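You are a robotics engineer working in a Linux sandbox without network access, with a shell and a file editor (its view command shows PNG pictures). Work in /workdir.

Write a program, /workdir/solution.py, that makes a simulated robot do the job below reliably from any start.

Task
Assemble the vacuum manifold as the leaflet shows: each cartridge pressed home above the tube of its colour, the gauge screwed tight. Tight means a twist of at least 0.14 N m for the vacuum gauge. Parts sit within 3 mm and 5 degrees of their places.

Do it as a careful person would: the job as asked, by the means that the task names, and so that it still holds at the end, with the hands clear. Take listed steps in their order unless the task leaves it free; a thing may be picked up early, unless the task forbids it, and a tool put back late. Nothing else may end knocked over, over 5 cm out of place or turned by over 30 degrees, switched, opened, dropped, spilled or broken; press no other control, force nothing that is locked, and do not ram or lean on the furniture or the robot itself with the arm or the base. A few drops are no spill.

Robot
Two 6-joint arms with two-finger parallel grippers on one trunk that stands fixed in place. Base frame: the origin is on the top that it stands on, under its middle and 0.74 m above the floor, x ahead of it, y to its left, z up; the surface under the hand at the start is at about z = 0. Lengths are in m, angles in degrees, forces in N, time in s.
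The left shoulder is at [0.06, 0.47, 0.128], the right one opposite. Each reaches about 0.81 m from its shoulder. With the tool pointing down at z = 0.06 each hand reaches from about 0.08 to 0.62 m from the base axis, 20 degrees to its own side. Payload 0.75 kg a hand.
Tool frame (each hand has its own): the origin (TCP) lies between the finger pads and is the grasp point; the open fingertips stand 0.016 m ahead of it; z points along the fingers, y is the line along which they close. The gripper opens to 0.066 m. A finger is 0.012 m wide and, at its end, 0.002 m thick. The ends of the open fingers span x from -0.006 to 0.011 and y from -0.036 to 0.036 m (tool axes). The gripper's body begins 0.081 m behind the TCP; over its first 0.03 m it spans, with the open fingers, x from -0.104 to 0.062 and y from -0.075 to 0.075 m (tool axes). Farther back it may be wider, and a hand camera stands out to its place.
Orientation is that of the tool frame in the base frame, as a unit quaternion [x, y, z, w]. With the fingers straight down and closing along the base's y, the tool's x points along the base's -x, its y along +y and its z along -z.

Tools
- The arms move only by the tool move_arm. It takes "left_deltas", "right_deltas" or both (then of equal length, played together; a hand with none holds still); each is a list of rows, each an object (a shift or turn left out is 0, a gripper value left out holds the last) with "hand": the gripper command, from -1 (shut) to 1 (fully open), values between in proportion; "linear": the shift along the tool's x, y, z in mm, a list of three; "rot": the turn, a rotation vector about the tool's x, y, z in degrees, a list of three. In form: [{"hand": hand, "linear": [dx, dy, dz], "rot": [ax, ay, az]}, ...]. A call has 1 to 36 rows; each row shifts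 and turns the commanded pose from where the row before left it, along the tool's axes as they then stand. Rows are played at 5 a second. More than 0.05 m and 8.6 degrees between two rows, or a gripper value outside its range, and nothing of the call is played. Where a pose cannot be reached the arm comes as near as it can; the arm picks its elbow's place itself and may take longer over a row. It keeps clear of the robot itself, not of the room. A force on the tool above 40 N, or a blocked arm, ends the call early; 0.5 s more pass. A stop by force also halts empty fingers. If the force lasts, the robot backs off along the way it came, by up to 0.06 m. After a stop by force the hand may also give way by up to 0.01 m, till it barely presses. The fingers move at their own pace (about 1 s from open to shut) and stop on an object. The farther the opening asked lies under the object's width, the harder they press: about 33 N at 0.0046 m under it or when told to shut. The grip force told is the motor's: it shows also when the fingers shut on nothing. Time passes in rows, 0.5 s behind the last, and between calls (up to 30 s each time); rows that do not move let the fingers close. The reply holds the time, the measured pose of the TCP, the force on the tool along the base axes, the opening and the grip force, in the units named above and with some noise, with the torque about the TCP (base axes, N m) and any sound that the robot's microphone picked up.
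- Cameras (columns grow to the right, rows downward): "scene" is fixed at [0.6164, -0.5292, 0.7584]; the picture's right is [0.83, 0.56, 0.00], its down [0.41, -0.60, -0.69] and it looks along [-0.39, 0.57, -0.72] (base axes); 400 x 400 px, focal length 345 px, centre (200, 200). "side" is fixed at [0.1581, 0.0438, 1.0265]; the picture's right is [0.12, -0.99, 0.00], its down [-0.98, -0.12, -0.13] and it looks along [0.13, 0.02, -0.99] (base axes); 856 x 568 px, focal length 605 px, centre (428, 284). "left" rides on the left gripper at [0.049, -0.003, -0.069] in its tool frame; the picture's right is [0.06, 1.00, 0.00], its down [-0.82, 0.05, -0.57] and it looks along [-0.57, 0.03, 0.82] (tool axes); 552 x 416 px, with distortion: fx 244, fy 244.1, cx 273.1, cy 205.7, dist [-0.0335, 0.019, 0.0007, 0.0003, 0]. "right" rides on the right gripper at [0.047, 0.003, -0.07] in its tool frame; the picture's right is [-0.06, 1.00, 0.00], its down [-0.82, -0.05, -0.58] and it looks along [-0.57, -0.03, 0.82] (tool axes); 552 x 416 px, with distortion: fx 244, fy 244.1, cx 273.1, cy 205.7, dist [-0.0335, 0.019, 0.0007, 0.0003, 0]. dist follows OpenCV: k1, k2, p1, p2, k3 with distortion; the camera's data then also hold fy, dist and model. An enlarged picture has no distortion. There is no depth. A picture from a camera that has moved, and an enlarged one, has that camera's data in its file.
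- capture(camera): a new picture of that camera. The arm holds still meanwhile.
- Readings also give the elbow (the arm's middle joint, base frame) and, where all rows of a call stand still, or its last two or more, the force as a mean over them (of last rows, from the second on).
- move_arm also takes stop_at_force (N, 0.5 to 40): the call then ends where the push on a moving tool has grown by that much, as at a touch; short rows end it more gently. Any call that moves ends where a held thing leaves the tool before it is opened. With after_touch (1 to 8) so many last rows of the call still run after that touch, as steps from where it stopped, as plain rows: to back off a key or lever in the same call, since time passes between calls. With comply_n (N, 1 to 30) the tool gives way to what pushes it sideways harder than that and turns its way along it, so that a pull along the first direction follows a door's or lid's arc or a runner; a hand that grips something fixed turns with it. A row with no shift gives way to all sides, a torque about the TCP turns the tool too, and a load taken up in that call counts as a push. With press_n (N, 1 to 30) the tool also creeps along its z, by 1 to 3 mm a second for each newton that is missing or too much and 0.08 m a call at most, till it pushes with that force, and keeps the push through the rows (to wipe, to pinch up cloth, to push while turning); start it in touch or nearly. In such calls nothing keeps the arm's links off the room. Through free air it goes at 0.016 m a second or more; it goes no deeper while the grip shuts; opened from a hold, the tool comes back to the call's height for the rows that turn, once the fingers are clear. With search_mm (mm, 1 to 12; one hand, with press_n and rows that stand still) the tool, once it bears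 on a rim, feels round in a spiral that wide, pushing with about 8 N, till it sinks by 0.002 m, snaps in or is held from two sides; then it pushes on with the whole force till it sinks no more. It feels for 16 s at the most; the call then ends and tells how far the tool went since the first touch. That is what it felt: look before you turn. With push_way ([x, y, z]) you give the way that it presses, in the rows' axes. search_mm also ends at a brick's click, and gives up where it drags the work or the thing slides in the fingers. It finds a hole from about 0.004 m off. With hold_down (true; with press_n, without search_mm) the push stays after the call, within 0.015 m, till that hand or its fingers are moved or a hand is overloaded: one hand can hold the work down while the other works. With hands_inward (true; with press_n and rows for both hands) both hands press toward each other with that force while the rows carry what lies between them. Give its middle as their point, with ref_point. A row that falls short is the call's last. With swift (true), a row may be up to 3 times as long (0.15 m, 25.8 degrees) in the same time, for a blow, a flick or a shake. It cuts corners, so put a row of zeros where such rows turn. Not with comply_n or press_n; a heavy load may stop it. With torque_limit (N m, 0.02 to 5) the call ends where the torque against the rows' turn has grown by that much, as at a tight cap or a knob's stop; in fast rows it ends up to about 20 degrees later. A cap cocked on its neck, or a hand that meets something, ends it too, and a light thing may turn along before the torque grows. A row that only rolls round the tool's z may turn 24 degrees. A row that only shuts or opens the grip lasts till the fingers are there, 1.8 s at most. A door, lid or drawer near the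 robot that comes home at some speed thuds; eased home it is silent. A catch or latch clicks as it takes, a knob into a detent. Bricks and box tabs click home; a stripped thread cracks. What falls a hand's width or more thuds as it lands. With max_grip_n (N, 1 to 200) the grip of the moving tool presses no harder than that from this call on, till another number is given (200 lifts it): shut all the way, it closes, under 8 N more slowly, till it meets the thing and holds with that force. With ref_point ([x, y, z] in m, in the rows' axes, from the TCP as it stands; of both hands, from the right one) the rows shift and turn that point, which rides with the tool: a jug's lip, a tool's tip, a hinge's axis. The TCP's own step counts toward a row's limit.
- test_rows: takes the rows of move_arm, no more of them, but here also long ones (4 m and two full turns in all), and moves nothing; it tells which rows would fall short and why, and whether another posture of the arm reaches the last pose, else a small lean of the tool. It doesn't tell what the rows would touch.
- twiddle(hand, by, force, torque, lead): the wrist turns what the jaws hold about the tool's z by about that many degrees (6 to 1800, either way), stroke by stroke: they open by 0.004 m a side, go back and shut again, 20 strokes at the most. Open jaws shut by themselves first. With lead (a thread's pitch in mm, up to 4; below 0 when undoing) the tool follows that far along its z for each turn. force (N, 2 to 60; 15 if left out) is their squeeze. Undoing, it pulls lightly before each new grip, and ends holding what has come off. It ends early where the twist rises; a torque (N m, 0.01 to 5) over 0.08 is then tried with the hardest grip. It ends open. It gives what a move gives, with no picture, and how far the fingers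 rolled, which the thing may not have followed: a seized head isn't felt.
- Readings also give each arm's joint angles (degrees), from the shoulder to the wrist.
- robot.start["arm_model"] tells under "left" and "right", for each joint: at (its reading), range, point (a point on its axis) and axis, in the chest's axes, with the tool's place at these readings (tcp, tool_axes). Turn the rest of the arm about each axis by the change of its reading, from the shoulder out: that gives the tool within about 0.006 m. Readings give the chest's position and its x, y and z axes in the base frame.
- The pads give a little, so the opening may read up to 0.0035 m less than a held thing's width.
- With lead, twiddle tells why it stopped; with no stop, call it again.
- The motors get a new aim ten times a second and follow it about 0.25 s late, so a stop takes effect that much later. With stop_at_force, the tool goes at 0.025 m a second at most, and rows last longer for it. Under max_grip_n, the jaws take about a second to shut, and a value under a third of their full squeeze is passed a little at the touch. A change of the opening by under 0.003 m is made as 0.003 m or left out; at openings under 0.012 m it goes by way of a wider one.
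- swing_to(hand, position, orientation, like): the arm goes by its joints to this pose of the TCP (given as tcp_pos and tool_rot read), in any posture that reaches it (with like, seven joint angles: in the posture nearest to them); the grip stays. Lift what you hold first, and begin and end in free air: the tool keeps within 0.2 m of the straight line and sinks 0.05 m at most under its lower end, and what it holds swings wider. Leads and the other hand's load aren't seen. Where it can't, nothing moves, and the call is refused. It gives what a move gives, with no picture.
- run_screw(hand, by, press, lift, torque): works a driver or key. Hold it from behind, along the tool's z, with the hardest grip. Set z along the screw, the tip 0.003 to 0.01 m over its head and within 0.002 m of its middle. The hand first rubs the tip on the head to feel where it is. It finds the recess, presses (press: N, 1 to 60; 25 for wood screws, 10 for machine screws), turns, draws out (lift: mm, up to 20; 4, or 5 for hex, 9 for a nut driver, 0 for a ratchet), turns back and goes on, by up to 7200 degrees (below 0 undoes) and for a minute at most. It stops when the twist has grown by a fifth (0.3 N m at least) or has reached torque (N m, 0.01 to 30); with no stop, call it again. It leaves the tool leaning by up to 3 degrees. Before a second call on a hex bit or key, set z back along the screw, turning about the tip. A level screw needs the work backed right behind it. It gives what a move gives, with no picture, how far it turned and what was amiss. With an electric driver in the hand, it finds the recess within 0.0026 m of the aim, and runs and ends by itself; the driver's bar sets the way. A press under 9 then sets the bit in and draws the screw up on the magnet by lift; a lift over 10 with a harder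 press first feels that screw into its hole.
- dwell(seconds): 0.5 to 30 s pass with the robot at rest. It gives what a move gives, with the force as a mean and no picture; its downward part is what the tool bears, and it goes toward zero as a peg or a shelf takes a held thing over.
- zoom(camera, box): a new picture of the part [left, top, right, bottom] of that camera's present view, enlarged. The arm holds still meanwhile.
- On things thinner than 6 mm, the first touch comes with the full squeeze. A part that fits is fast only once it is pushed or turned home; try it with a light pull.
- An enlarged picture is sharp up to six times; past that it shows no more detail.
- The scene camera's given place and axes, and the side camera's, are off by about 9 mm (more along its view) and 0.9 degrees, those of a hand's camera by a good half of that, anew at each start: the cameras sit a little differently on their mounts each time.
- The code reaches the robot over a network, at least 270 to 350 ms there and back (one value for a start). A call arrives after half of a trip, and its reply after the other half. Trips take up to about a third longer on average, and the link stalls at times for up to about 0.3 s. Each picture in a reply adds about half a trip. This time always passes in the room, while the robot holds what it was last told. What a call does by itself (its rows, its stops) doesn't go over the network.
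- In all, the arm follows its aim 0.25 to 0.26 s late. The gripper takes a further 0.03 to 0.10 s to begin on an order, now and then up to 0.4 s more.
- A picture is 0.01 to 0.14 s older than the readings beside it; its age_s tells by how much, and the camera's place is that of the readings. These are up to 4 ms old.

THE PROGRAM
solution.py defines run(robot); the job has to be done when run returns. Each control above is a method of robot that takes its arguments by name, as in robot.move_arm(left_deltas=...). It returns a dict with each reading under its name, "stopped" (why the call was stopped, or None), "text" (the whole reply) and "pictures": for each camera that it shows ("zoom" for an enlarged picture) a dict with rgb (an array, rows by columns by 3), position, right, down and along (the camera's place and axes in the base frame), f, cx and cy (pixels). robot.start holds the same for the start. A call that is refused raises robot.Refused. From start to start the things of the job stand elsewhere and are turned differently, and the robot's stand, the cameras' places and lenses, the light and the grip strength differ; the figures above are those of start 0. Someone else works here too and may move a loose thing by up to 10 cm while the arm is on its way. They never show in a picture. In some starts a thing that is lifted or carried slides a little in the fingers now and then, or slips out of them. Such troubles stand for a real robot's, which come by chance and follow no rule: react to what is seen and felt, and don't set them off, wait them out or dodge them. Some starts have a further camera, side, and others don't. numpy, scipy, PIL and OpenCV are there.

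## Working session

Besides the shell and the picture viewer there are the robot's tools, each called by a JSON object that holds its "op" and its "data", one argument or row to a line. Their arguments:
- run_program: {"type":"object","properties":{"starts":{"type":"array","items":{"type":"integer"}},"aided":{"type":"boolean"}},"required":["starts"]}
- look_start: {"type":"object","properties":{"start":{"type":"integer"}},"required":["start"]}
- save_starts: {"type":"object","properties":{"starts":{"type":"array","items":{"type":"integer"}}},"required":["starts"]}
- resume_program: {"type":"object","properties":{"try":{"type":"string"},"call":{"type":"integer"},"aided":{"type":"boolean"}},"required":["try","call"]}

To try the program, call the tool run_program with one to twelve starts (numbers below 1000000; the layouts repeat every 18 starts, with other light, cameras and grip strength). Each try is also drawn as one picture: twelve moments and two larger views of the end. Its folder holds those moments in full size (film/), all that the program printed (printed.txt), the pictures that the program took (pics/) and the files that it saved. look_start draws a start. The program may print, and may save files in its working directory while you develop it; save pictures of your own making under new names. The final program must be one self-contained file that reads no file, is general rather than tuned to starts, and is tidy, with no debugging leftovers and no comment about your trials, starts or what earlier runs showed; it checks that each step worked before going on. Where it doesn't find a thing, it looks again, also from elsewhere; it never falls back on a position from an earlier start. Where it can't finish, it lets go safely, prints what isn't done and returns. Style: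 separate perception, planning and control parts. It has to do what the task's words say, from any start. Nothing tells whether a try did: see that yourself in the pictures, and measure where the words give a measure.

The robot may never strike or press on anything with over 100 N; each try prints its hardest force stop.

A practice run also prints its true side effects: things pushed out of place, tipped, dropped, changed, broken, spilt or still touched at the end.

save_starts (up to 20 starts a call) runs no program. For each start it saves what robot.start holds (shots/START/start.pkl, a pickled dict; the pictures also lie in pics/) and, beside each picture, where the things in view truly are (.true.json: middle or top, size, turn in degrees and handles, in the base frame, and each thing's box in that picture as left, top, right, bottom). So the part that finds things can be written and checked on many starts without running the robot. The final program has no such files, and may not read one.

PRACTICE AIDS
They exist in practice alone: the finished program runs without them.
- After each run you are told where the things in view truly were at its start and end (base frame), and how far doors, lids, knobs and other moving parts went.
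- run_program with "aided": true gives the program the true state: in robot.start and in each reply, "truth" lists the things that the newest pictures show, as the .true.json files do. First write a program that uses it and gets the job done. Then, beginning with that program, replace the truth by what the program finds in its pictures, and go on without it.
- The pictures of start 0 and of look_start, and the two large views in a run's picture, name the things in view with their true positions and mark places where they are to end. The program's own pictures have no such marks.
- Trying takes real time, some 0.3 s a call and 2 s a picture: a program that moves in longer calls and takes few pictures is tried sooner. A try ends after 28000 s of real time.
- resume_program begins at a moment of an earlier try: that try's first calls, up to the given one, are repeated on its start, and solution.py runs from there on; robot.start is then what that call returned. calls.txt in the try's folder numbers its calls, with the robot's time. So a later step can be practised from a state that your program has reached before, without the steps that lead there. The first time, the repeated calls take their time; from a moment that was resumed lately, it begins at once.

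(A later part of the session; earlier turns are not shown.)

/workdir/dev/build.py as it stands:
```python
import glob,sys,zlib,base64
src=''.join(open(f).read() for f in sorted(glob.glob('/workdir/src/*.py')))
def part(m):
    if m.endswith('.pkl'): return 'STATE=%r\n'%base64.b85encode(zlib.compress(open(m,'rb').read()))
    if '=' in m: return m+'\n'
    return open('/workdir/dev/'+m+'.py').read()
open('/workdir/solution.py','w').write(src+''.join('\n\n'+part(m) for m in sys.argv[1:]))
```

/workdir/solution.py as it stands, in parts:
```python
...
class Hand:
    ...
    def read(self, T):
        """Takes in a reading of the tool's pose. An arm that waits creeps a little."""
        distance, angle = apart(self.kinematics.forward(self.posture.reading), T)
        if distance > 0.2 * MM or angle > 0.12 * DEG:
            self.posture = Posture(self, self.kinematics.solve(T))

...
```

```bash
cd /workdir && cat src/i_scout.py src/j_handling.py
```

```text
# =============================================================================
# Looking around: the first survey, closer views, and the search for what is lost
# =============================================================================

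# Joint angles from which a hand camera overlooks its half of the table, well above all things.
OVERLOOKS = np.array([[25, -19, 87, 32, 75, 108], [-2, -35, 110, 48, 92, 76], [67, -13, 74, -14, 96, 28],
                      [46, -28, 88, -32, 108, -101], [109, -23, 91, -38, 93, -161]]) * DEG
MORE_OVERLOOKS = np.array([[75, -14, 82, -32, 86, -130], [37, -28, 88, 32, 107, 103],
                           [62, -25, 96, 13, 69, 120]]) * DEG
LEVELS = np.array([10, 32, 56, 80, 104, 120]) * MM
UNSURVEYED = box((60, 900), 650, (0, 110), ANY) + box((430, 900), 450, (0, 265), ANY)


class Scout:
    def __init__(self, eyes, body):
        self.eyes, self.body, self.world = eyes, body, eyes.world
        self.rng = np.random.default_rng(0)

    def look(self, hand, things, close_on=None):
        """Takes a picture from where the hand is and fits these things to it."""
        shot = self.eyes.shoot(hand, close_on)
        self.eyes.track_all(shot, things)
        return shot

    def free_hands(self):
        return [hand for hand in self.world.hands if not self.world.held_by(hand)]

    def go_to_view(self, solids, hidden_by, distances, slant, earlier):
        """Takes a free hand to a new viewpoint on some solids, and gives that hand."""
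        views = [(*viewpoint(Room(self.world, hand, self.body.obstacles(hand)), solids, hidden_by, distances,
                             slant, earlier, self.rng), hand) for hand in self.free_hands()]
        _, posture, hand = min(views, key=lambda view: view[0])
        self.body.travel(hand, posture, FULL_GAP)
        earlier.append(apply(hand.pose(), hand.mount.T[:3, 3]))
        return hand

    def overlook(self, postures):
        for hand in self.free_hands():
            for posture in postures:
                self.body.travel(hand, posture, FULL_GAP)
                yield self.eyes.shoot(hand)

    def survey(self, large, small):
        """Finds the things that lie about, the large ones first. Gives the pictures."""
        shots, self.body.keep_out = [], [UNSURVEYED]
        for postures in (OVERLOOKS, MORE_OVERLOOKS):
            shots += self.overlook(postures)
            for wanted in (large, large + small):
                for shot in shots:
                    for thing in wanted:
                        self.eyes.track(shot, thing)
                    for thing in wanted:
                        if not thing.known():
                            self.eyes.discover(shot, thing, thing.rests[:1])
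            if all(thing.known() for thing in large + small):
                break
        self.body.keep_out = []
        return shots

    def verify(self, thing):
        """Looks at a thing from new viewpoints until it is seen. If it isn't, it is lost."""
        earlier = []
        for slant in (20, 35, 35):
            hand = self.go_to_view(thing.solids(), self.world.solids(thing), (0.16, 0.3), slant * DEG, earlier)
            if thing in self.look(hand, thing.family(), close_on=thing.solids()).seen:
                return
        thing.lose()

    def search_views(self, thing):
        """Pictures from around the place where a thing was last, then of the whole table."""
        if thing.last_pose is not None:
            around, earlier = box(90, 90, (0, 10), ANY).placed(flat_pose(*thing.last_pose[:2, 3], 0)), []
            for slant in (15, 25, 25):
                yield self.eyes.shoot(self.go_to_view(around, self.world.solids(), (0.26, 0.4), slant * DEG, earlier))
        yield from self.overlook(np.vstack([OVERLOOKS, MORE_OVERLOOKS]))

    def find(self, thing, sites):
        """Searches the table, and these sites, for a lost thing."""
        for hand in self.world.hands:
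            if hand.pose()[2, 3] < 0.15:
                self.body.arms[hand].back_off(EZ * (0.16 - hand.pose()[2, 3]))
        height = np.ptp(thing.shape.corners()[:, 2]) / MM
        self.body.keep_out = [box((60, 900), 650, (0, min(height, 110)), ANY)]
        try:
            for shot in self.search_views(thing):
                self.eyes.track_all(shot, [other for other in self.world.things if other.parent is None])
                if self.recognise(shot, thing, sites):
                    self.verify(thing)
                    if thing.known():
                        return
        finally:
            self.body.keep_out = []
        raise Trouble(f"the {thing.name} cannot be found")

    def recognise(self, shot, thing, sites):
        """Whether a lost thing shows on the table, at one of these sites, or propped on something where it fell."""
        places = [(site.parent, Placement(site.local, spread_of((2, 2, 4), 3))) for site in sites if site.parent.known()]
        if self.eyes.discover(shot, thing, thing.rests) or self.eyes.choose(shot, thing, places):
            return True
        if thing.last_pose is None or not thing.grasps:
            return False
        rests = [shifted(rest, (*thing.last_pose[:2, 3], level)) for rest in thing.rests for level in LEVELS]
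        return self.eyes.discover(shot, thing, rests, 0.15, PROPPED)


# =============================================================================
# Handling: taking a thing, putting it in its place, and screwing it in
# =============================================================================

IN_HAND, SLID_IN_HAND = spread_of((2, 0.4, 2), (0.8, 3, 0.8)), spread_of((7, 1, 7), (5, 12, 2))


class Handling:
    """One hand at work on one thing."""

    def __init__(self, scout, hand, thing):
        self.scout, self.world, self.body = scout, scout.world, scout.body
        self.hand, self.arm, self.thing = hand, scout.body.arms[hand], thing

    def look(self, close=True):
        return self.scout.look(self.hand, self.thing.family(), self.thing.solids() if close else None)

    def approach(self, access, blind=False):
        """Brings the open fingers to just before the thing. False if it does not show on the way."""
        thing, arm = self.thing, self.arm
        self.body.travel(self.hand, self.hand.kinematics.solve(access.tool(thing.pose(), STANDOFF)), access.opening)
        if not (self.look(close=False).seen or self.look().seen or blind):
            return False
        arm.slide(access.tool(thing.pose(), 22 * MM))
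        if not (self.look().seen or blind):
            arm.slide(access.tool(thing.pose(), STANDOFF))
            return False
        return True

    def reach(self, access):
        """Brings the open fingers round the thing. If it does not show, it is first looked at from elsewhere."""
        thing, arm, before = self.thing, self.arm, self.thing.pose()
        if not self.approach(access):
            self.scout.verify(thing.family()[0])
            if not thing.known() or apart(before, thing.pose())[0] > 8 * MM:
                raise Trouble(f"the {thing.name} is not where it was")
            self.approach(access, blind=True)
        arm.settle(access.tool(thing.pose(), 20 * MM), 1.6 * MM, 6 * MM)
        arm.slide(access.tool(thing.pose()), pace=0.2)
        arm.settle(access.tool(thing.pose()), 1.6 * MM, 1.8 * MM)
        if apart(self.hand.pose(), access.tool(thing.pose()))[0] > 4 * MM:
            self.give_up(access, f"the fingers did not get round the {thing.name}")

    def close(self, access, force=200):
        self.arm.grip(0, max_grip_n=force)
        if not -4 * MM < self.hand.gap - access.grasp.width < 2 * MM:
            self.give_up(access, f"the fingers did not close on the {self.thing.name}")

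    def leave(self, access):
        if self.arm.strain.any():
            self.arm.slide(self.hand.pose())
        self.arm.grip(access.opening)
        self.arm.back_off(access.way * STANDOFF)

    def give_up(self, access, reason):
        self.thing.failed_grips.append(access.tool(self.thing.pose()))
        self.leave(access)
        self.thing.loosen(spread_of(4, 3))
        self.scout.verify(self.thing)
        raise Trouble(reason)

    def take(self, access):
        """Grips the thing and lifts it clear. The pads square it up along the line on which they close."""
        thing, hand = self.thing, self.hand
        self.reach(access)
        self.close(access)
        lift = HOVER + lift_from(thing, Site(thing.parent, thing.placement.local()))
        planned = inverse(turn(EZ * access.spin) @ access.grasp.T)
        off = twist_of(inverse(hand.pose()) @ thing.pose() @ inverse(planned)) * [1, 0, 1, 0, 1, 0]
        thing.put(hand, step(off) @ planned, IN_HAND, pivot=PAD)
        thing.width = access.grasp.width
        self.arm.back_off(EZ * (lift + 3 * MM))
        self.check_hold()

    def check_hold(self):
        """Sees how the thing sits in the fingers now. It may have slid, or swung about the pads."""
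        thing, hand, eyes = self.thing, self.hand, self.scout.eyes
        thing.loosen(IN_HAND)
        if not eyes.track(eyes.shoot(hand, thing.solids()), thing):
            held = pose(-PAD) @ thing.placement.local()
            eyes.choose(eyes.shoot(hand), thing, [
                (hand, Placement(pose(PAD) @ turn(EY * swing * DEG) @ held, SLID_IN_HAND, PAD))
                for swing in range(-100, 101, 20)])


class Placing(Handling):
    """Puts a held thing on a site. Where the hand's own camera cannot tell well enough how the two
    are lined up, the other hand watches from the side."""

    def __init__(self, scout, thing, site):
        super().__init__(scout, thing.parent, thing)
        self.site, self.stop = site, Stop(self.world, thing, site, taking=False)
        self.landmarks = [] if site.parent is None else site.parent.family() + [
            other for other in self.world.things if other.known() and site.parent in other.family()[:-1]]
        self.watcher, self.viewpoints = None, []
        self.plan()

    def plan(self):
        self.held = self.thing.placement.local()
        self.access = self.stop.access(self.hand, Grasp(inverse(self.held), self.thing.width))

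    def tool(self, height, aim=(0, 0, 0)):
        seat = self.site.pose() @ pose(aim) @ turn(EZ * self.access.spin)
        return shifted(seat @ inverse(self.thing.placement.local()), EZ * height)

    def height(self):
        return self.thing.pose()[2, 3] - self.site.pose()[2, 3]

    def run(self):
        if self.access is None:
            raise Trouble(f"the {self.thing.name} cannot be put in its place as it is held")
        self.hover()
        if self.site.parent:
            self.insert()
        if self.site.snaps:
            self.press()
        else:
            self.lower()
        self.release()

    def hover(self):
        """Carries the thing to above its site, and makes sure that the site is still there."""
        self.body.travel(self.hand, self.hand.kinematics.solve(self.tool(self.stop.lift + 6 * MM)))
        self.keep_plan()
        seen = self.scout.look(self.hand, self.landmarks).seen
        while self.landmarks and not seen.intersection(self.landmarks):
            if len(self.viewpoints) == 3:
                self.landmarks[0].lose()
                raise Trouble(f"the {self.landmarks[0].name} is not where it was")
            seen = self.watch()

    def keep_plan(self):
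        """Looks at the hold, and plans anew if it has changed."""
        self.check_hold()
        slid, turned = apart(self.held @ pose(self.thing.middle), self.thing.placement.local() @ pose(self.thing.middle))
        if slid > 3 * MM or turned > 4 * DEG and not self.thing.is_round or angle_between(
                self.held[:3, 2], self.thing.placement.local()[:3, 2]) > 4 * DEG:
            self.arm.back_off(EZ * max(self.stop.lift + 0.015 - self.height(), 0.005))
            self.plan()
            if self.access is None:
                raise Trouble(f"the {self.thing.name} has shifted in the fingers")
            self.body.move(self.hand, self.hand.kinematics.solve(self.tool(self.stop.lift + 6 * MM)))

    def scene(self):
        """The thing where it is, and where it will enter."""
        if self.site.parent and not self.thing.is_round:
            return self.thing.solids() + self.site.parent.solids()
        return self.thing.solids() + self.thing.shape.placed(shifted(self.site.pose(), EZ * (self.site.depth - 0.015)))

    def watch(self):
        """Takes the other hand to a new view from the side. Gives the things that it sees."""
        watcher, kinematics = self.world.other(self.hand), self.hand.kinematics
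        postures = [kinematics.solve(T) for T in (self.tool(0), shifted(self.tool(0), self.access.way * STANDOFF))]
        room = Room(self.world, watcher, self.body.obstacles(watcher),
                    beside=[self.hand.joints()] + [q for q in postures if q is not None])
        own = apply(self.hand.pose(), self.hand.mount.T[:3, 3])
        hidden_by = self.world.solids(*self.landmarks[:1])
        distances, slant = ((0.2, 0.4), 55 * DEG) if self.thing.is_round else ((0.25, 0.45), 45 * DEG)
        _, posture = viewpoint(room, self.scene(), hidden_by, distances, slant, [own, *self.viewpoints], self.scout.rng)
        self.body.move(watcher, posture, FULL_GAP)
        self.watcher = watcher
        self.viewpoints.append(apply(watcher.pose(), watcher.mount.T[:3, 3]))
        return self.scout.look(watcher, [*self.landmarks, self.thing]).seen

    def observe(self):
        """Looks closely with each camera at hand. True if the thing itself was seen."""
        cameras = [self.hand, self.watcher] if self.watcher else [self.hand]
        things = [*self.landmarks, self.thing]
        return any([self.thing in self.scout.look(camera, things, self.scene()).seen for camera in cameras])

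    def doubt(self):
        """How uncertain it is where the thing's foot is over its site, at the worst end."""
        covariance = self.world.expect(self.site.parent.chain(), self.thing.chain())[1]
        swing = 0 if self.thing.is_round else covariance[5, 5] * self.thing.shape.halves.max() ** 2
        return np.sqrt(eigvalsh(covariance[:2, :2])[-1] + swing)

    def insert(self):
        """Tries the mouth lightly until the thing is in it, aiming a little elsewhere after each miss."""
        above, misses = self.site.depth + 7 * MM, []
        while len(misses) < 10:
            aim = next_aim([inverse(self.site.pose()) @ follow(chain)[0] for chain in misses])
            self.line_up(above, aim, views=min(len(misses) // 2 + bool(misses or self.site.snaps), 4))
            self.arm.heard = ""
            self.go_down(max(self.site.depth - 11 * MM, self.access.height), aim)
            self.thing.loosen(IN_HAND)
            if not self.observe():
                self.check_hold()
            if self.is_in():
                return
            misses.append(self.thing.chain())
            self.arm.back_off(EZ * (above + self.thing.slope() - self.height()))
            self.keep_plan()
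        raise Trouble(f"the {self.thing.name} does not go in")

    def line_up(self, height, aim, views):
        """Holds the thing over its site, with at least so many side views, and more while in doubt."""
        if self.height() > height + 15 * MM:
            self.arm.settle(self.tool(self.height()), 2 * MM, 5 * MM)
        self.arm.slide(self.tool(height, aim))
        seen = self.observe()
        while len(self.viewpoints) < max(views, 3 * (not seen), int(min(self.doubt() / (0.42 * MM), 2))):
            self.watch()
            seen |= self.observe()
        if not seen:
            raise Trouble(f"the {self.thing.name} does not show in the fingers")
        self.arm.settle(self.tool(height - 2 * MM, aim), 1.1 * MM, 4 * MM)

    def is_in(self):
        return self.height() + self.thing.slope() < 0.98 * self.site.depth - 2 * MM or "snap" in self.arm.heard

    def go_down(self, height, aim=(0, 0, 0)):
        """Lowers the thing to a height; to its seat, till it bears on it."""
        self.arm.slide(self.tool(height, aim), pace=0.2, strain=0)
        if height == 0:
            self.arm.slide(self.tool(0, aim), strain=self.arm.strain_for(-3 * EZ, self.site.pose()[:3, 3]))

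    def lower(self):
        """Lowers the thing in stages to where it is let go, unless it is held up on the way."""
        way = self.height() - self.access.height
        for height in self.access.height + np.arange(np.ceil((way - 4 * MM) / 0.03))[::-1] * 0.028:
            self.go_down(height)
            if self.height() > height + 11 * MM:
                self.arm.back_off(EZ * (self.stop.lift - self.height()))
                raise Trouble(f"the {self.thing.name} is held up on its way down")

    def press(self):
        """Pushes straight down along the thing, ever harder, until it snaps home."""
        for force in (6, 10, 14, 18, 22, 26):
            if "snap" in self.arm.heard:
                break
            self.arm.slide(self.tool(0), strain=self.arm.strain_for(-EZ * force, self.site.pose()[:3, 3]))
            self.thing.loosen(IN_HAND)
            self.observe()

    def release(self):
        """Lets go, backs away and sees where the thing has come to rest."""
        thing, site = self.thing, self.site
        if self.arm.strain.any():
            self.arm.slide(self.tool(self.height()) if site.snaps else self.hand.pose())
        spread = spread_of((2, 2, 3), 2.5) if site.parent else spread_of((4, 4, 0.5), (2, 2, 8))
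        thing.put(site.parent, site.local @ turn(EZ * self.access.spin), spread)
        self.leave(self.access)
        if not self.observe():
            self.scout.verify(thing)


class Screwing(Handling):
    """Screws an upright thing in, stroke by stroke, until the twist says that it is tight."""

    PITCH = 1.35 * MM

    def __init__(self, scout, thing, stroke):
        super().__init__(scout, stroke.access.hand, thing)
        self.stroke, self.access = stroke, stroke.access

    def run(self):
        self.reach(self.access)
        turned, tight, snug = 0.0, False, False
        while not tight and turned < 5 * 2 * np.pi:
            self.close(self.access, 200 if snug else 20)
            start = self.hand.pose()
            if snug:
                tight, snug = self.tighten(), False
            else:
                snug = not self.turn(self.stroke.angle, 1.0, torque_limit=0.1)
            angle = abs(rotation_vector(self.hand.pose()[:3, :3] @ start[:3, :3].T)[2])
            turned += max(angle, 20 * DEG)
            self.arm.grip(self.access.opening, max_grip_n=200)
            sunk = shifted(self.thing.placement.local(), -EZ * self.PITCH * angle / (2 * np.pi))
            self.thing.put(self.thing.parent, sunk, spread_of((0.3, 0.3, 0.6), 0.6))
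            if not tight:
                self.turn(-angle, 1.0)
                self.look()
                self.arm.settle(self.access.tool(self.thing.pose()), 1.6 * MM, 2.5 * MM)
        self.leave(self.access)
        self.thing.family()[0].loosen(NUDGED)
        self.look(close=False)
        self.look()
        return tight

    def turn(self, angle, pace, **limits):
        path = self.stroke.path(angle, sink=max(angle, 0) * self.PITCH / (2 * np.pi))
        if path is None:
            self.give_up(self.access, "the stroke is out of reach")
        return self.arm.follow(path, pace, **limits)

    def tighten(self):
        """Turns on bit by bit while the seal gives way. True if the twist has been well above what counts as tight."""
        firm = 0
        for _ in range(14):
            self.turn(2 * DEG, 0.4)
            twist = self.arm.reply[self.hand.name + "_ft_torque"][2]
            firm += twist > 0.19
            if twist > 0.38 and firm > 1 or firm == 8:
                return True
        return False
```

```bash
cd /workdir && cat src/d_world.py src/e_eyes.py
```

```text
# =============================================================================
# Perception, part 2: one estimate of the arms' errors and of all things' places
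#
# Whatever is seen hangs on a chain of links from the table, and so does each camera. The
# links' unknowns are fitted to all sightings at once, so every picture also calibrates its arm.
# =============================================================================

def spread_of(shift, angle):
    """Six spreads from a shift in mm and an angle in degrees, each one number or three."""
    return np.r_[np.broadcast_to(shift, 3) * MM, np.broadcast_to(angle, 3) * DEG]


class Unknown:
    """Numbers that are fitted to the pictures, each expected near zero within its spread."""

    def __init__(self, spread):
        self.spread = np.asarray(spread, float)
        self.value = np.zeros(len(self.spread))


class Placement(Unknown):
    """A pose in a parent's frame that may be off along the parent's axes and about a pivot."""

    def __init__(self, T, spread, pivot=None):
        super().__init__(spread)
        self.T, self.pivot = T, T[:3, 3] if pivot is None else pivot

    def local(self):
        R = rotation(self.value[3:])
        return pose(self.pivot + self.value[:3] + R @ (self.T[:3, 3] - self.pivot), R @ self.T[:3, :3])

    def extend(self, parent, slopes):
        slopes[self] = slope = np.zeros((6, 6))
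        slope[:3, :3] = slope[3:, 3:] = parent[:3, :3]
        slope[:3, 3:] = crossing(apply(parent, self.pivot + self.value[:3])) @ parent[:3, :3]
        return parent @ self.local()


class Posture:
    """A hand's arm at one reading of its joints."""

    def __init__(self, hand, reading):
        self.hand, self.reading, self.terms = hand, reading, hand.error_terms(reading)

    def joints(self):
        return self.reading + self.terms @ self.hand.errors.value

    def extend(self, parent, slopes):
        T, axes, points = self.hand.kinematics.chain(self.joints())
        slopes[self.hand.errors] = np.hstack([np.cross(points, axes), axes]).T @ self.terms
        return T


def follow(chain):
    """The pose at a chain's end, and how each unknown moves it (as a twist about the origin)."""
    T, slopes = np.eye(4), {}
    for link in chain:
        T = link.extend(T, slopes)
    return T, slopes


def relate(viewer, target):
    """A target's pose in a viewer's frame, and how each unknown twists it in its own frame."""
    (A, viewer_slopes), (B, slopes) = viewer, target
    into = np.kron(np.eye(2), B[:3, :3].T)
    into[:3, 3:] = -B[:3, :3].T @ crossing(B[:3, 3])
    return inverse(A) @ B, {unknown: into @ (slopes.get(unknown, 0) - viewer_slopes.get(unknown, 0))
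                            for unknown in {**slopes, **viewer_slopes}}


class Hand:
    """What is known of one arm and its hand: the joints' errors, the camera's mount, the present state.
    What the joints' errors leave unexplained is a wobble that holds only near the present posture."""

    def __init__(self, name, start):
        self.name = name
        self.kinematics = Kinematics(start["arm_model"][name], np.array(start["chest position"]))
        self.errors = Unknown(np.array([1.5, 0.8, 0.8, 3, 2, 2.2, 0.06, 0.06, 0.6, 0.4]) * DEG)
        self.mount = Placement(inverse(tool_pose(start, name)) @ camera_pose(start["pictures"][name]),
                               spread_of((4, 4, 6), 0.35))
        self.lens = View(start["pictures"][name])
        for hull in finger_hulls(FULL_GAP, 2 * MM):
            self.lens.cover(apply(inverse(self.mount.T), hull))
        self.table_rgb = None
        self.gap = start[name + "_finger_gap"]
        self.posture = Posture(self, self.kinematics.solve(tool_pose(start, name)))
        self.wobbles, self.wobbled_at = (), None

    def read(self, T):
        """Takes in a reading of the tool's pose. An arm that waits creeps a little."""
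        distance, angle = apart(self.kinematics.forward(self.posture.reading), T)
        if distance > 0.2 * MM or angle > 0.12 * DEG:
            self.posture = Posture(self, self.kinematics.solve(T))

    def error_terms(self, reading):
        """How the errors turn the joints: an offset for each, and some give under the arm's weight."""
        return np.hstack([np.eye(6), np.diag(self.kinematics.gravity(reading))[:, 1:5]])

    def reading_for(self, joints):
        return joints - self.error_terms(joints) @ self.errors.value

    def add_wobble(self):
        if self.wobbled_at is not self.posture:
            self.wobbles += (Placement(np.eye(4), spread_of(0.3, 0.08) if self.wobbles else spread_of(0.7, 0.2)),)
            self.wobbled_at = self.posture

    def wobble(self):
        return follow(self.wobbles)[0]

    def chain(self):
        return self.posture, *self.wobbles

    def joints(self):
        return self.posture.joints()

    def pose(self):
        return self.kinematics.forward(self.joints()) @ self.wobble()

    def spheres(self, q):
        T, _, joints = self.kinematics.chain(q)
        return np.vstack([arm_spheres(joints), placed_spheres(T, hand_spheres(round(self.gap, 3)))])


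def tool_pose(reply, name):
    return pose(reply[name + "_tcp_pos"], Rotation.from_quat(reply[name + "_tool_rot"]).as_matrix())


def camera_pose(picture):
    axes = np.column_stack([picture["right"], picture["down"], picture["along"]])
    return pose(picture["position"], Rotation.from_matrix(axes).as_matrix())


class Thing:
    """A thing of the job. Its parent is the table (None), another thing or a hand."""

    def __init__(self, name, shape, rests=(np.eye(4),), grasps=(), is_round=False, exactness=1.0):
        self.name, self.shape, self.rests, self.grasps = name, shape, rests, grasps
        self.is_round, self.exactness = is_round, exactness
        self.middle = (shape.corners().min(0) + shape.corners().max(0)) / 2
        self.parent = self.placement = self.width = self.last_pose = None
        self.failed_grips = []

    def known(self):
        return self.placement is not None and (not isinstance(self.parent, Thing) or self.parent.known())

    def chain(self):
        return (*(self.parent.chain() if self.parent else ()), self.placement)

    def pose(self):
        return (self.parent.pose() if self.parent else np.eye(4)) @ self.placement.local()

    def solids(self):
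        return self.shape.placed(self.pose())

    def slope(self):
        """How much higher the highest corner of the foot is than its middle."""
        return 0 if self.is_round else np.abs(self.pose()[2, :2]) @ self.shape.halves.max(0)[:2]

    def rides_on(self, other):
        return self is other or isinstance(self.parent, Thing) and self.parent.rides_on(other)

    def put(self, parent, local, spread, pivot=None):
        self.parent = parent
        self.placement = Placement(local, spread, apply(local, self.middle) if pivot is None else pivot)

    def lose(self):
        self.last_pose, self.parent, self.placement = self.pose(), None, None

    def loosen(self, spread):
        """Allows for the thing having shifted since it was last seen."""
        self.put(self.parent, self.placement.local(), spread, PAD if isinstance(self.parent, Hand) else None)

    def family(self):
        """The things that this one rests on, from the table up, and itself."""
        return [*(self.parent.family() if isinstance(self.parent, Thing) else ()), self]


class Sighting:
    """A fit between two chains. No fit is trusted beyond what the shapes' sizes are good for."""

    def __init__(self, camera, target, fit, exactness=1.0):
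        self.camera, self.target, self.T, self.quality = camera, target, fit.T, fit.quality
        inexact = np.diag(spread_of(0.15, 0.1) ** 2) + np.outer(fit.ranging, fit.ranging) * (0.12 * MM) ** 2
        soften = np.linalg.inv(np.eye(6) + fit.information @ inexact / exactness ** 2)
        self.information = soften @ fit.information
        self.middle = np.linalg.solve(self.information + np.diag(spread_of(50, 50) ** -2), soften @ fit.pull)

    def miss(self, T):
        return twist_of(inverse(self.T) @ T) - self.middle


class World:
    """The things, the hands and the fit over all sightings. The newest sightings are weighed anew
    at every step; older ones are folded into fixed normal equations."""

    RECENT = 50

    def __init__(self, hands, things):
        self.hands, self.things = hands, things
        self.sightings, self.columns, self.factor = [], {}, None
        self.normal, self.pull = np.zeros((0, 0)), np.zeros(0)

    def solids(self, *left_out):
        """The table and all on it, but for these things, what rides on them and what is held."""
        return joined([TABLE_TOP, POLE] + [
            thing.solids() for thing in self.things
            if thing.known() and thing.parent not in self.hands and not any(map(thing.rides_on, left_out))])

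    def other(self, hand):
        return self.hands[hand is self.hands[0]]

    def held_by(self, hand):
        return next((thing for thing in self.things if thing.parent is hand and thing.known()), None)

    def expect(self, camera, target):
        """The pose of one chain's end as seen from another's, and its covariance."""
        T, slopes = relate(follow(camera), follow(target))
        covariance = np.diag(spread_of(0.05, 0.02) ** 2)
        fitted = np.zeros((6, len(self.pull)))
        for unknown, slope in slopes.items():
            slope = slope * unknown.spread
            if unknown in self.columns:
                fitted[:, self.columns[unknown]] = slope
            else:
                covariance += slope @ slope.T
        return T, covariance + (fitted @ cho_solve(self.factor, fitted.T, check_finite=False) if self.factor else 0)

    def surprise(self, sighting):
        """How many spreads a sighting lies from what was expected."""
        T, covariance = self.expect(sighting.camera, sighting.target)
        miss, information = sighting.miss(T), sighting.information
        return np.sqrt(abs(miss @ np.linalg.solve(np.eye(6) + information @ covariance, information @ miss)))

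    def add(self, sighting):
        for unknown in {**follow(sighting.camera)[1], **follow(sighting.target)[1]}:
            if unknown not in self.columns:
                size, count = len(self.pull), len(unknown.value)
                self.columns[unknown] = np.arange(size, size + count)
                self.normal, self.pull = np.pad(self.normal, (0, count)), np.pad(self.pull, (0, count))
                self.normal[size:, size:] = np.eye(count)
        self.sightings.append(sighting)
        if len(self.sightings) > self.RECENT:
            self.enter([self.sightings.pop(0)], self.normal, self.pull)
        for attempt in range(5):
            if self.improve(trusted=sighting if attempt == 0 else None) < 1 * DEG:
                break

    def enter(self, sightings, normal, pull, trusted=None):
        """Adds sightings to normal equations, in units of the spreads; those that disagree lose weight."""
        ends = functools.cache(follow)
        for sighting in sightings:
            T, slopes = relate(ends(sighting.camera), ends(sighting.target))
            slope = np.hstack([slope * unknown.spread for unknown, slope in slopes.items()])
            columns = np.concatenate([self.columns[unknown] for unknown in slopes])
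            miss = sighting.miss(T)
            weight = 1 if sighting is trusted else 1 / (1 + miss @ sighting.information @ miss / 16)
            weighted = weight * slope.T @ sighting.information
            normal[np.ix_(columns, columns)] += weighted @ slope
            pull[columns] += weighted @ (sum(slope @ unknown.value for unknown, slope in slopes.items()) - miss)

    def improve(self, trusted):
        """One Gauss-Newton step. Gives the largest change."""
        normal, pull = self.normal.copy(), self.pull.copy()
        self.enter(self.sightings, normal, pull, trusted)
        self.factor = cho_factor(normal, overwrite_a=True, check_finite=False)
        values, largest = cho_solve(self.factor, pull, check_finite=False), 0
        for unknown, columns in self.columns.items():
            value = values[columns] * unknown.spread
            unknown.value, largest = value, max(largest, np.abs(value - unknown.value).max())
        return largest


# =============================================================================
# Perception, part 3: taking pictures and finding the things in them
# =============================================================================

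FREE_ON_TABLE, PROPPED = spread_of((100, 100, 0.3), (0.15, 0.15, 30)), spread_of((100, 100, 10), (9, 9, 30))
NUDGED = spread_of((5, 5, 0.5), (0.3, 0.3, 4))


class Shot:
    """A hand camera's picture with the chain that the camera hung on."""

    def __init__(self, hand, view):
        self.hand, self.view, self.camera = hand, view, (*hand.chain(), hand.mount)
        self.seen = set()

    def pose(self):
        return follow(self.camera)[0]


class Eyes:
    GOOD_FIT, SURE_FIT = 0.5, 0.6

    def __init__(self, robot, world):
        self.robot, self.world, self.rng = robot, world, np.random.default_rng(0)
        self.finger_fits = []

    def shoot(self, hand, close_on=None):
        """Takes a picture, enlarged around the given solids where that pays."""
        window = self.window(hand, close_on) if close_on else None
        if window:
            picture = self.robot.zoom(camera=hand.name, box=window)["pictures"]["zoom"]
        else:
            picture = self.robot.capture(camera=hand.name)["pictures"][hand.name]
        hand.read(camera_pose(picture) @ inverse(hand.mount.T))
        for moved in self.world.hands:
            if moved is hand or self.world.held_by(moved):
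                moved.add_wobble()
        shot = Shot(hand, View(picture))
        self.balance(shot)
        if not window and hand.gap > 0.05 and not self.world.held_by(hand):
            self.see_fingers(shot)
        self.cover_robot(shot.view, hand, shot.pose())
        return shot

    def window(self, hand, solids):
        corners = apply(inverse(hand.pose() @ hand.mount.local()), solids.corners())
        pixels, size = hand.lens.project(corners), hand.lens.size
        low, high = np.clip(pixels.min(0) - 15, 0, size), np.clip(pixels.max(0) + 15, 0, size)
        finest = hand.lens.focal * 0.25 * MM / np.median(np.linalg.norm(corners, axis=1))
        half = max(*((high - low) / size), finest, 1 / 6) * size / 2
        middle = np.clip((low + high) / 2, half, size - half)
        return np.r_[middle - half, middle + half].astype(int).tolist() if half[0] < 0.4 * size[0] else None

    def balance(self, shot):
        """Judges all colours against the table's, taken from the greenest pixels where it should show."""
        view, camera, hand = shot.view, shot.pose(), shot.hand
        pixels = (np.mgrid[0.02:1:0.03, 0.02:1:0.03].reshape(2, -1).T * view.size)
        targets = apply(camera, view.rays(pixels))
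        reach, index, _ = self.world.solids().cast(camera[:3, 3], targets)
        spots = (camera[:3, 3] + (targets - camera[:3, 3]) * np.minimum(reach, 9)[:, None])[:, :2]
        rgb = view.soft[view.nearest(pixels)] + 1
        rgb = rgb[(index == 0) & ((spots > TABLE_AREA[0]) & (spots < TABLE_AREA[1])).all(1)
                  & (rgb[:, 1] > 0.4 * np.percentile(rgb[:, 1], 80))]
        if len(rgb) > 30 or hand.table_rgb is None:
            greenness = rgb[:, 1] / rgb[:, 0]
            table = np.median(rgb[greenness >= np.percentile(greenness, 70)], 0)
            for _ in range(3):
                alike = (np.abs(colour_features(rgb, table)) < (0.05, 0.08, 0.6)).all(1)
                table = np.median(rgb[alike], 0) if alike.any() else table
            hand.table_rgb = table
        view.classify(hand.table_rgb)

    def cover_robot(self, view, hand, camera):
        """Leaves out the hand's own fingers, and of the other arm all that is not behind its load."""
        for hull in finger_hulls(hand.gap, 1.2 * MM):
            view.cover(apply(inverse(hand.mount.local()), hull))
        other = self.world.other(hand)
        tool = inverse(camera) @ other.pose()
        depth = apply(tool, PAD)[2] if self.world.held_by(other) else np.inf
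        balls = placed_spheres(inverse(camera), other.spheres(other.joints()))
        view.cover_spheres(balls[(balls[:, 2] < depth) & (balls[:, 3] > 0)])
        for hull in finger_hulls(other.gap, 1.5 * MM):
            if 0.05 < apply(tool, hull)[:, 2].min() < depth:
                view.cover(apply(tool, hull))

    def see_fingers(self, shot):
        """The open fingertips show how the camera sits on the hand."""
        if self.finger_fits.count(shot.hand) < 3:
            guess, covariance = self.world.expect((shot.hand.mount,), ())
            fit = fit_shape(shot.view, lambda T: finger_outline(shot.hand.gap, inverse(T)[:3, 3]),
                            guess, covariance, self.rng)
            if fit and fit.quality > 0.7:
                self.world.add(Sighting((shot.hand.mount,), (), fit))
                self.finger_fits.append(shot.hand)

    def outliner(self, view, thing, at):
        """A function that gives the thing's outline for a pose in the camera, were the thing at `at`."""
        here = thing.pose() if thing.known() else None
        others = [self.world.solids(thing).placed(inverse(at))]
        for other in self.world.things:
            if other is not thing and other.known():
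                if other.rides_on(thing):
                    others.append(other.solids().placed(inverse(here)))
                elif other.parent in self.world.hands:
                    others.append(other.solids().placed(inverse(at)))
        return lambda T: outline_of(thing.shape, joined(others), inverse(T)[:3, 3], at[2, :3], 1 / view.focal)

    def sight(self, shot, thing):
        """A sighting of a known thing near where it is expected, or None."""
        guess, covariance = self.world.expect(shot.camera, thing.chain())
        if inverse(guess)[:3, 3] @ guess[2, :3] > thing.shape.halves.max():
            return None
        doubt = np.sqrt(np.trace(covariance[:3, :3]))
        if doubt > 0.012 and thing.parent is None:
            yaws = np.arange(-15, 16, 3) * DEG
            fits = self.fits_around(shot, thing, thing.pose(), 0.015 + 2 * doubt, yaws, 1, FREE_ON_TABLE)
            fit = fits[0] if fits else None
        else:
            fit = fit_shape(shot.view, self.outliner(shot.view, thing, thing.pose()), guess, covariance, self.rng,
                            leniency=0.6)
        if fit is None or fit.quality < self.GOOD_FIT:
            return None
        sighting = Sighting(shot.camera, thing.chain(), fit, thing.exactness)
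        return sighting if self.world.surprise(sighting) < 6 else None

    def track(self, shot, thing, good=GOOD_FIT):
        """Fits a known thing to a picture. True if it is where it was expected."""
        if thing not in shot.seen and thing.known():
            sighting = self.sight(shot, thing)
            if sighting and sighting.quality >= good:
                self.world.add(sighting)
                shot.seen.add(thing)
        return thing in shot.seen

    def track_all(self, shot, things):
        """Tracks things. Where none shows of those that stand together, they may have been nudged."""
        for thing in things:
            self.track(shot, thing)
        for root in [thing for thing in things if thing.known() and thing.parent is None]:
            group, placement = [thing for thing in things if thing.rides_on(root)], root.placement
            if not shot.seen.intersection(group):
                root.loosen(NUDGED)
                if not any([self.track(shot, thing, self.SURE_FIT) for thing in group]):
                    root.placement = placement

    def choose(self, shot, thing, places):
        """Puts a thing at that (parent, placement) which the picture shows best. False if it shows none clearly."""
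        best, quality = (thing.parent, thing.placement, None), self.SURE_FIT
        for thing.parent, thing.placement in places:
            sighting = self.sight(shot, thing)
            if sighting and sighting.quality > quality:
                best, quality = (thing.parent, thing.placement, sighting), sighting.quality
        thing.parent, thing.placement, sighting = best
        if sighting:
            self.world.add(sighting)
            shot.seen.add(thing)
        return sighting is not None

    def parts_in_view(self, shot, thing, fit):
        """For each solid of a fitted thing: the share that is in view, and the share where bare table shows."""
        parts = thing.shape[thing.shape.colours < ANY].placed(fit.T)
        grid = np.mgrid[-0.6:0.7:0.3, -0.6:0.7:0.3, -0.8:0.9:0.4].reshape(3, -1).T
        pixels = shot.view.project(np.array([apply(T, grid * half) for T, half in zip(parts.frames, parts.halves)]))
        shown = shot.view.shows(pixels)
        return shown.mean(1), (shown * shot.view.like(TABLE, pixels)).mean(1)

    def fits_around(self, shot, thing, rest, radius, yaws, keep, spread):
        """Fits from the best places of a scan around a pose, the best first."""
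        camera, fits = shot.pose(), []
        middle = apply(rest, thing.middle)[:2]
        for place in scan(shot.view, camera, thing.shape, shifted(rest, -np.r_[middle, 0]), middle, radius, yaws, keep):
            placement = Placement(place, spread, apply(place, thing.middle))
            guess, covariance = self.world.expect(shot.camera, (placement,))
            sight, up = unit(inverse(guess)[:3, 3] - thing.middle), place[2, :3]
            pinned = np.zeros((6, 6))
            pinned[:3, :3] = (np.eye(3) - np.outer(sight, sight)) / (3 * MM + spread[2] / 2) ** 2
            pinned[3:, 3:] = np.outer(up, up) / (4 * DEG + spread[3] / 2) ** 2
            covariance = np.linalg.inv(np.linalg.inv(covariance) + pinned)
            outliner = self.outliner(shot.view, thing, place)
            fit = fit_shape(shot.view, outliner, guess, covariance, self.rng)
            if fit and spread is PROPPED:
                fit = fit_shape(shot.view, outliner, fit.T, covariance / 4, self.rng)
            fits.append(fit)
        return sorted(filter(None, fits), key=lambda fit: -fit.quality)

    def hues(self, shot, band, others):
        """How much of a round band is seen to be of each marking colour, from 0 to 1."""
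        camera, (radius, _, half) = shot.pose(), band.halves[0]
        grid = np.mgrid[-0.5:0.6:0.5, -0.5:0.6:0.5, -0.8:0.9:0.2].reshape(3, -1).T
        points = apply(band.frames[0], grid * (radius, radius, half))
        _, index, normal = (band + others[others.colours != GLASS]).cast(camera[:3, 3], points)
        pixels = shot.view.project(apply(inverse(camera), points))
        seen = (index == 0) & ~normal.any(1) & shot.view.shows(pixels)
        return {colour: (shot.view.like(colour, pixels) * seen).mean() for colour in PLACES}

    def is_plausible(self, shot, thing, fit):
        """Whether a fit shows the thing whole, resting on something, in free space and with its own colour."""
        shown = self.parts_in_view(shot, thing, fit)[0] / thing.exactness
        if fit.quality < self.GOOD_FIT or shown.min() < 0.3 or shown.mean() < 0.8:
            return False
        T, others = shot.pose() @ fit.T, self.world.solids(thing)
        distances = others[1:].distances(apply(T, np.vstack([thing.middle, thing.shape.surface()])))
        if distances[0] < 4 * MM or distances.min() < -3.5 * MM:
            return False
        if others.distances(apply(T, thing.shape.surface())).min() > 8 * MM:
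            return False
        band = thing.shape[np.isin(thing.shape.colours, list(PLACES))].placed(T)
        hues = self.hues(shot, band, others) if len(band) else None
        return not hues or hues[band.colours[0]] >= max(0.15, *hues.values())

    def discover(self, shot, thing, rests, radius=1.0, spread=FREE_ON_TABLE):
        """Searches for a thing that lies as in one of these poses, within a radius of it and turned in any way.
        True if it is found beyond doubt."""
        yaws = np.arange(0, 360, 10 if thing.is_round else 5) * DEG
        fits = [(fit, rest) for rest in rests for fit in self.fits_around(shot, thing, rest, radius, yaws, 3, spread)
                if self.parts_in_view(shot, thing, fit)[1].max() < 0.5]
        good = [(fit, rest) for fit, rest in fits if self.is_plausible(shot, thing, fit)]
        if not good:
            return False
        best, rest = max(good, key=lambda pair: pair[0].quality)
        rivals = [(fit, 0.06) for fit, _ in good] + [(fit, -0.02) for fit, _ in fits if not thing.is_round]
        for fit, lead in rivals:
            distance, angle = apart(fit.T, best.T)
            if (distance > 0.015 or not thing.is_round and angle > 20 * DEG) and fit.quality + lead > best.quality:
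                return False
        thing.put(None, settled(shot.pose() @ best.T, rest), spread)
        self.world.add(Sighting(shot.camera, thing.chain(), best, thing.exactness))
        shot.seen.add(thing)
        return True


def settled(T, rest):
    """The pose nearest to T in which a thing rests on the table in the given way."""
    D = T @ inverse(rest)
    return flat_pose(*D[:2, 3], np.arctan2(D[1, 0] - D[0, 1], D[0, 0] + D[1, 1])) @ rest
```

```bash
cd /workdir && cp -r src src_bak_026 && python3 dev/build.py && python3 -c "import ast;ast.parse(open('solution.py').read())" && cat dev/harness.py dev/ld.py dev/r2.py dev/ed.py
```

```text
import pickle, time, traceback, io, zlib, base64
np.set_printoptions(precision=1,suppress=True,linewidth=190)
class Recorder:
    def __init__(self, robot):
        self._r=robot; self.start=robot.start; self.Refused=robot.Refused; self.log=[]; self.notes=[]; self.last=robot.start; self.truth={}
    def __getattr__(self, name):
        def f(**kw):
            r=getattr(self._r,name)(**kw); self.last=r if 'time_s' in r else self.last
            c=dict(r); c['pictures']={k:dict(p,rgb=cv2.imencode('.png',p['rgb'])[1]) for k,p in (r.get('pictures') or {}).items()}
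            self.log.append((name,kw,c)); self.truth.update({t['name']:t for t in r.get('truth') or []})
            if r.get('stopped'): say('   STOPPED:',str(r['stopped'])[:110])
            if r.get('heard'): say('   HEARD',r['heard'])
            return r
        return f
    def save(self):
        pickle.dump(dict(start=self.start,log=self.log,notes=self.notes),open('log.pkl','wb'))
        open('notes.txt','w').write('\n'.join(SAID)+'\n')
SAID=[]; REC=[]; QUIET=[True]
def say(*a):
    SAID.append('%3d '%(len(REC[0].log) if REC else 0)+' '.join(str(x) for x in a))
def mmdeg(T):
    t=twist_of(T); return '%s %s'%(t[:3]/MM,t[3:]/DEG)
def wrapm(cls,name,after=None,before=None):
    orig=getattr(cls,name)
    def f(self,*a,**k):
        b=before(self,*a,**k) if before else None
        r=orig(self,*a,**k)
        if after: after(self,r,b,*a,**k)
        return r
    setattr(cls,name,f)
def _trouble(self,*a): Exception.__init__(self,*a); say('TROUBLE',*a)
Trouble.__init__=_trouble
wrapm(Arm,'follow',before=lambda s,*a,**k:s.hand.posture.reading,
      after=lambda s,ok,q0,path,*a,**k:s.robot.notes.append(('move',s.hand.name,q0,s.hand.reading_for(path[-1]),s.hand.posture.reading,s.lead.copy(),ok,s.strain.copy(),len(s.robot.log))))
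def _slid(s,ok,b,T,*a,**k):
    n=s.hand.name; say('  slide %.0f: off'%(b/MM),(s.hand.pose()[:3,3]-T[:3,3])/MM,'%.1f°'%(apart(s.hand.pose(),T)[1]/DEG),'F',np.array(s.reply[n+'_contact_force']))
wrapm(Arm,'slide',before=lambda s,T,*a,**k:apart(s.hand.pose(),T)[0],after=_slid)
wrapm(Arm,'grip',after=lambda s,r,b,gap,**k:say('  grip %.0f -> %.1f'%(gap/MM,s.hand.gap/MM),s.reply[s.hand.name+'_grip_force']))
wrapm(Screwing,'turn',before=lambda s,*a,**k:s.hand.pose(),after=lambda s,r,b,angle,*a,**k:say('  turn %.0f: %.0f'%(angle/DEG,apart(b,s.hand.pose())[1]/DEG),'tq',s.arm.reply[s.hand.name+'_ft_torque'],tru('gauge'),tru('tank')))
_fit=fit_shape; LASTFIT=[None]
def fit_shape(*a,**k):
    LASTFIT[0]=_fit(*a,**k); return LASTFIT[0]
def _tracked(s,ok,b,shot,thing,*a):
    if QUIET[0] or b is None: return
    T=s.world.expect(shot.camera,thing.chain())[0]; f=LASTFIT[0]; R=shot.pose()[:3,:3]
    if ok: say('  %s see'%shot.hand.name[0],thing.name,'q%.2f n%d'%(f.quality,f.count),'moved',R@(apply(T,thing.middle)-apply(b,thing.middle))/MM,R@b[:3,:3]@twist_of(inverse(b)@T)[3:]/DEG)
    elif f: say('  %s MISS'%shot.hand.name[0],thing.name,'q%.2f n%d'%(f.quality,f.count))
def _pretrack(s,shot,thing,*a):
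    LASTFIT[0]=None
    return s.world.expect(shot.camera,thing.chain())[0] if thing.known() and thing not in shot.seen else None
wrapm(Eyes,'track',before=_pretrack,after=_tracked)
wrapm(Eyes,'discover',after=lambda s,ok,b,shot,thing,rests,*a:QUIET[0] or say('  discover',thing.name,ok,mmdeg(thing.pose()) if ok else ''))
wrapm(Eyes,'choose',after=lambda s,ok,b,shot,thing,places:say('  choose',thing.name,ok,mmdeg(thing.placement.local()) if ok else '',tru(thing.name)))
PENDING=[]
def overlay():
    while PENDING:
        eyes,shot,n,poses,balls=PENDING.pop()
        im=cv2.resize(shot.view.rgb,None,fx=2,fy=2,interpolation=cv2.INTER_CUBIC); k=2
        m=cv2.resize(shot.view.clear,None,fx=2,fy=2,interpolation=cv2.INTER_NEAREST); im[cv2.Canny(m*255,50,100)>0]=(255,128,0)
        for th in eyes.world.things if not QUIET[0] else ():
            if th.known():
                T,_=eyes.world.expect(shot.camera,th.chain())
                o=eyes.outliner(shot.view,th,th.pose())(T)
                if len(o):
                    P=apply(T,o.points); px=shot.view.project(P)[P[:,2]>0]
                    for p in px[shot.view.shows(px)]: cv2.circle(im,tuple((((p+.5)*k-.5)*16).astype(int).tolist()),18,(0,255,255) if th in shot.seen else (255,0,255),-1,cv2.LINE_AA,4)
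        cv2.putText(im,'%d %s'%(n,shot.hand.name[0]),(5,30),0,1,(255,255,0),2); cv2.imwrite('v%03d.jpg'%n,im[:,:,::-1],[1,85])
        eyes.robot.notes.append(('shot',n,shot.hand.name,shot.pose(),{th.name:th.pose() for th in eyes.world.things if th.known()},[t.name for t in shot.seen],shot.hand.table_rgb,shot.hand.gap,shot.hand.mount.local(),np.zeros((0,4)),np.packbits(shot.view.clear)))
wrapm(Eyes,'shoot',before=lambda *a,**k:overlay(),after=lambda s,shot,b,*a,**k:PENDING.append((s,shot,len(s.robot.log),0,0)))
wrapm(Arm,'call',before=lambda *a,**k:overlay())
def tru(name):
    for n,t in REC[0].truth.items():
        if all(w in n for w in name.split()): return '%s z%s yaw%s tilt%s'%(t['centre'],t['foot_top_z'],t['yaw'],t['tilt'])
    return ''
def now(): return 't=%.0f'%REC[0].last.get('time_s',0)
def lean(a): return 'lean %.0f'%(np.arcsin(np.clip(a.grasp.T[2,0],-1,1))/DEG if a.grasp.T[2,2]<=0 else np.sign(a.grasp.T[2,0])*180-np.arcsin(a.grasp.T[2,0])/DEG)
wrapm(Handling,'take',before=lambda s,a,**k:say('TAKE',s.hand.name,s.thing.name,now(),lean(a),'open %.0f cost %.1f'%(a.opening/MM,a.cost)))
wrapm(Placing,'run',before=lambda s:s.access and say('PUT',s.thing.name,'on',s.site.parent and s.site.parent.name,now(),'h %.0f open %.0f cost %.1f'%(s.access.height/MM,s.access.opening/MM,s.access.cost)),
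      after=lambda s,r,b:say('PLACED',s.thing.name,off(s) if s.thing.known() else 'LOST',tru(s.thing.name)))
def off(s):
    T=inverse(s.site.pose())@s.thing.pose(); R=s.site.pose()[:3,:3]
    return '%s tilt %s'%(R@T[:3,3]/MM,(R@T[:3,2])[:2]/DEG)
wrapm(Placing,'observe',after=lambda s,r,b:s.site.parent and say('  foot',off(s),'doubt %.2f'%(s.doubt()/MM),tru(s.thing.name)))
wrapm(Placing,'is_in',after=lambda s,r,b:say('  IN' if r else '  NOT IN','%.1f + %.1f'%(s.height()/MM,s.thing.slope()/MM)))
wrapm(Placing,'watch',before=lambda s:say('  WATCH'))
wrapm(Screwing,'run',before=lambda s:say('SCREW',s.hand.name,now(),lean(s.access),'stroke %.0f'%(s.stroke.angle/DEG)),after=lambda s,r,b:say('SCREWED',r,mmdeg(s.thing.placement.local()),tru('gauge'),tru('tank')))
wrapm(Scout,'find',before=lambda s,t,*a:say('FIND',t.name,now()))
wrapm(Scout,'verify',before=lambda s,t,*a:say('VERIFY',t.name,now()))
def save_state(job,name):
    overlay()
    for h in job.world.hands: h.lens.rgb=h.lens.soft=h.lens.tones=None
    class P(pickle.Pickler):
        def persistent_id(self,o): return 'ROBOT' if o is REC[0] else o.__name__ if isinstance(o,type) and globals().get(o.__name__) is o else None
    for a in job.body.arms.values(): a.reply=None
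    with open('state_%s.pkl'%name,'wb') as f: P(f).dump(job)
    say('STATE',name)
def load_state(text,robot):
    class U(pickle.Unpickler):
        def persistent_load(self,n): return robot if n=='ROBOT' else globals()[n]
    job=U(io.BytesIO(zlib.decompress(base64.b85decode(text)))).load(); QUIET[0]=False
    global Hand
    for h in job.world.hands:
        if h.lens.clear is None: h.lens=Hand(h.name,dict(robot.start,arm_model=ARM)).lens if 0 else h.lens; h.lens.clear=np.ones(h.lens.size[::-1],np.uint8)
    H=Hand; Hand=lambda n,s:job.world.hands[n=='right']; fresh=Job(robot); Hand=H
    for a,b in zip(job.world.things,fresh.world.things):
        for k,v in vars(b).items():
            if k in ('shape','grasps','rests') or not hasattr(a,k): setattr(a,k,v)
    for a,b in zip(job.sites.values(),fresh.sites.values()): vars(a).update({k:v for k,v in vars(b).items() if k!='parent'})
    for a,b in [(job,fresh),(job.body,fresh.body),(job.scout,fresh.scout),(job.scout.eyes,fresh.scout.eyes),*zip(job.body.arms.values(),fresh.body.arms.values())]:
        for k,v in vars(b).items():
            if not hasattr(a,k): setattr(a,k,v)
    return job
wrapm(Job,'survey',after=lambda s,*a,**k:(overlay(),QUIET.__setitem__(0,False),save_state(s,'survey')))
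wrapm(Job,'bring',after=lambda s,r,b,th:save_state(s,th.name.replace(' ','_')))
wrapm(Job,'screw_in_gauge',after=lambda s,r,b:save_state(s,'tight'))
_run=run
def run(robot):
    rec=Recorder(robot); REC.append(rec)
    try:
        if 'experiment' in globals(): experiment(load_state(STATE,rec))
        elif 'STATE' in globals():
            job=load_state(STATE,rec)
            try:
                for th in list(job.sites)[len(job.done):]:
                    if th is not job.gauge or not job.screwed_in.holds(th):
                        job.bring(th)
                        if th is job.gauge: job.screw_in_gauge()
                    job.done.append(th)
            except Trouble as t: print(t)
            job.withdraw()
        else: _run(rec)
    except Exception: say(traceback.format_exc()); print(traceback.format_exc()[-400:])
    overlay(); say('END',now()); rec.save()
import pickle,glob,io,zlib,base64,sys,time
exec(''.join(open(f).read() for f in sorted(glob.glob('/workdir/src/*.py'))))
exec(open('/workdir/dev/harness.py').read().split('_run=run')[0])
def job_of(run,state):
    d=glob.glob('/workdir/runs/%s*'%run)[0]; L=pickle.load(open(d+'/log.pkl','rb'))
    class R: start=L['start']; Refused=Exception
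    rec=Recorder(R); REC[:]=[rec]
    return load_state(base64.b85encode(zlib.compress(open(d+'/state_%s.pkl'%state,'rb').read())),rec),L
exec(open('/workdir/dev/ld.py').read())
job,L=job_of('024_start2','red_cartridge')
for col in (YELLOW,BLUE):
    c=job.cartridges[col]; t=time.time(); p=plan_transfer(job.world,c,job.sites[c],job.relays(c)); a=p[1]
    print(p[0],a.hand.name,lean(a),a.cost,a.hand.kinematics.solve(a.tool(c.pose()))/DEG,p[2].parent,time.time()-t)
def sub(f,a,b):
    import glob
    p=glob.glob('/workdir/src/%s*.py'%f)[0] if len(f)==1 else '/workdir/'+f
    s=open(p).read(); assert s.count(a)==1,(f,a,s.count(a)); open(p,'w').write(s.replace(a,b))
def rep(f,start,end,b):
    """replace from `start` up to (not including) `end` (None: the end of the file)"""
    import glob
    p=glob.glob('/workdir/src/%s*.py'%f)[0] if len(f)==1 else '/workdir/'+f
    s=open(p).read(); assert s.count(start)==1,(f,start,s.count(start)); i=s.index(start); j=len(s) if end is None else s.index(end,i+1)
    open(p,'w').write(s[:i]+b+s[j:])
```

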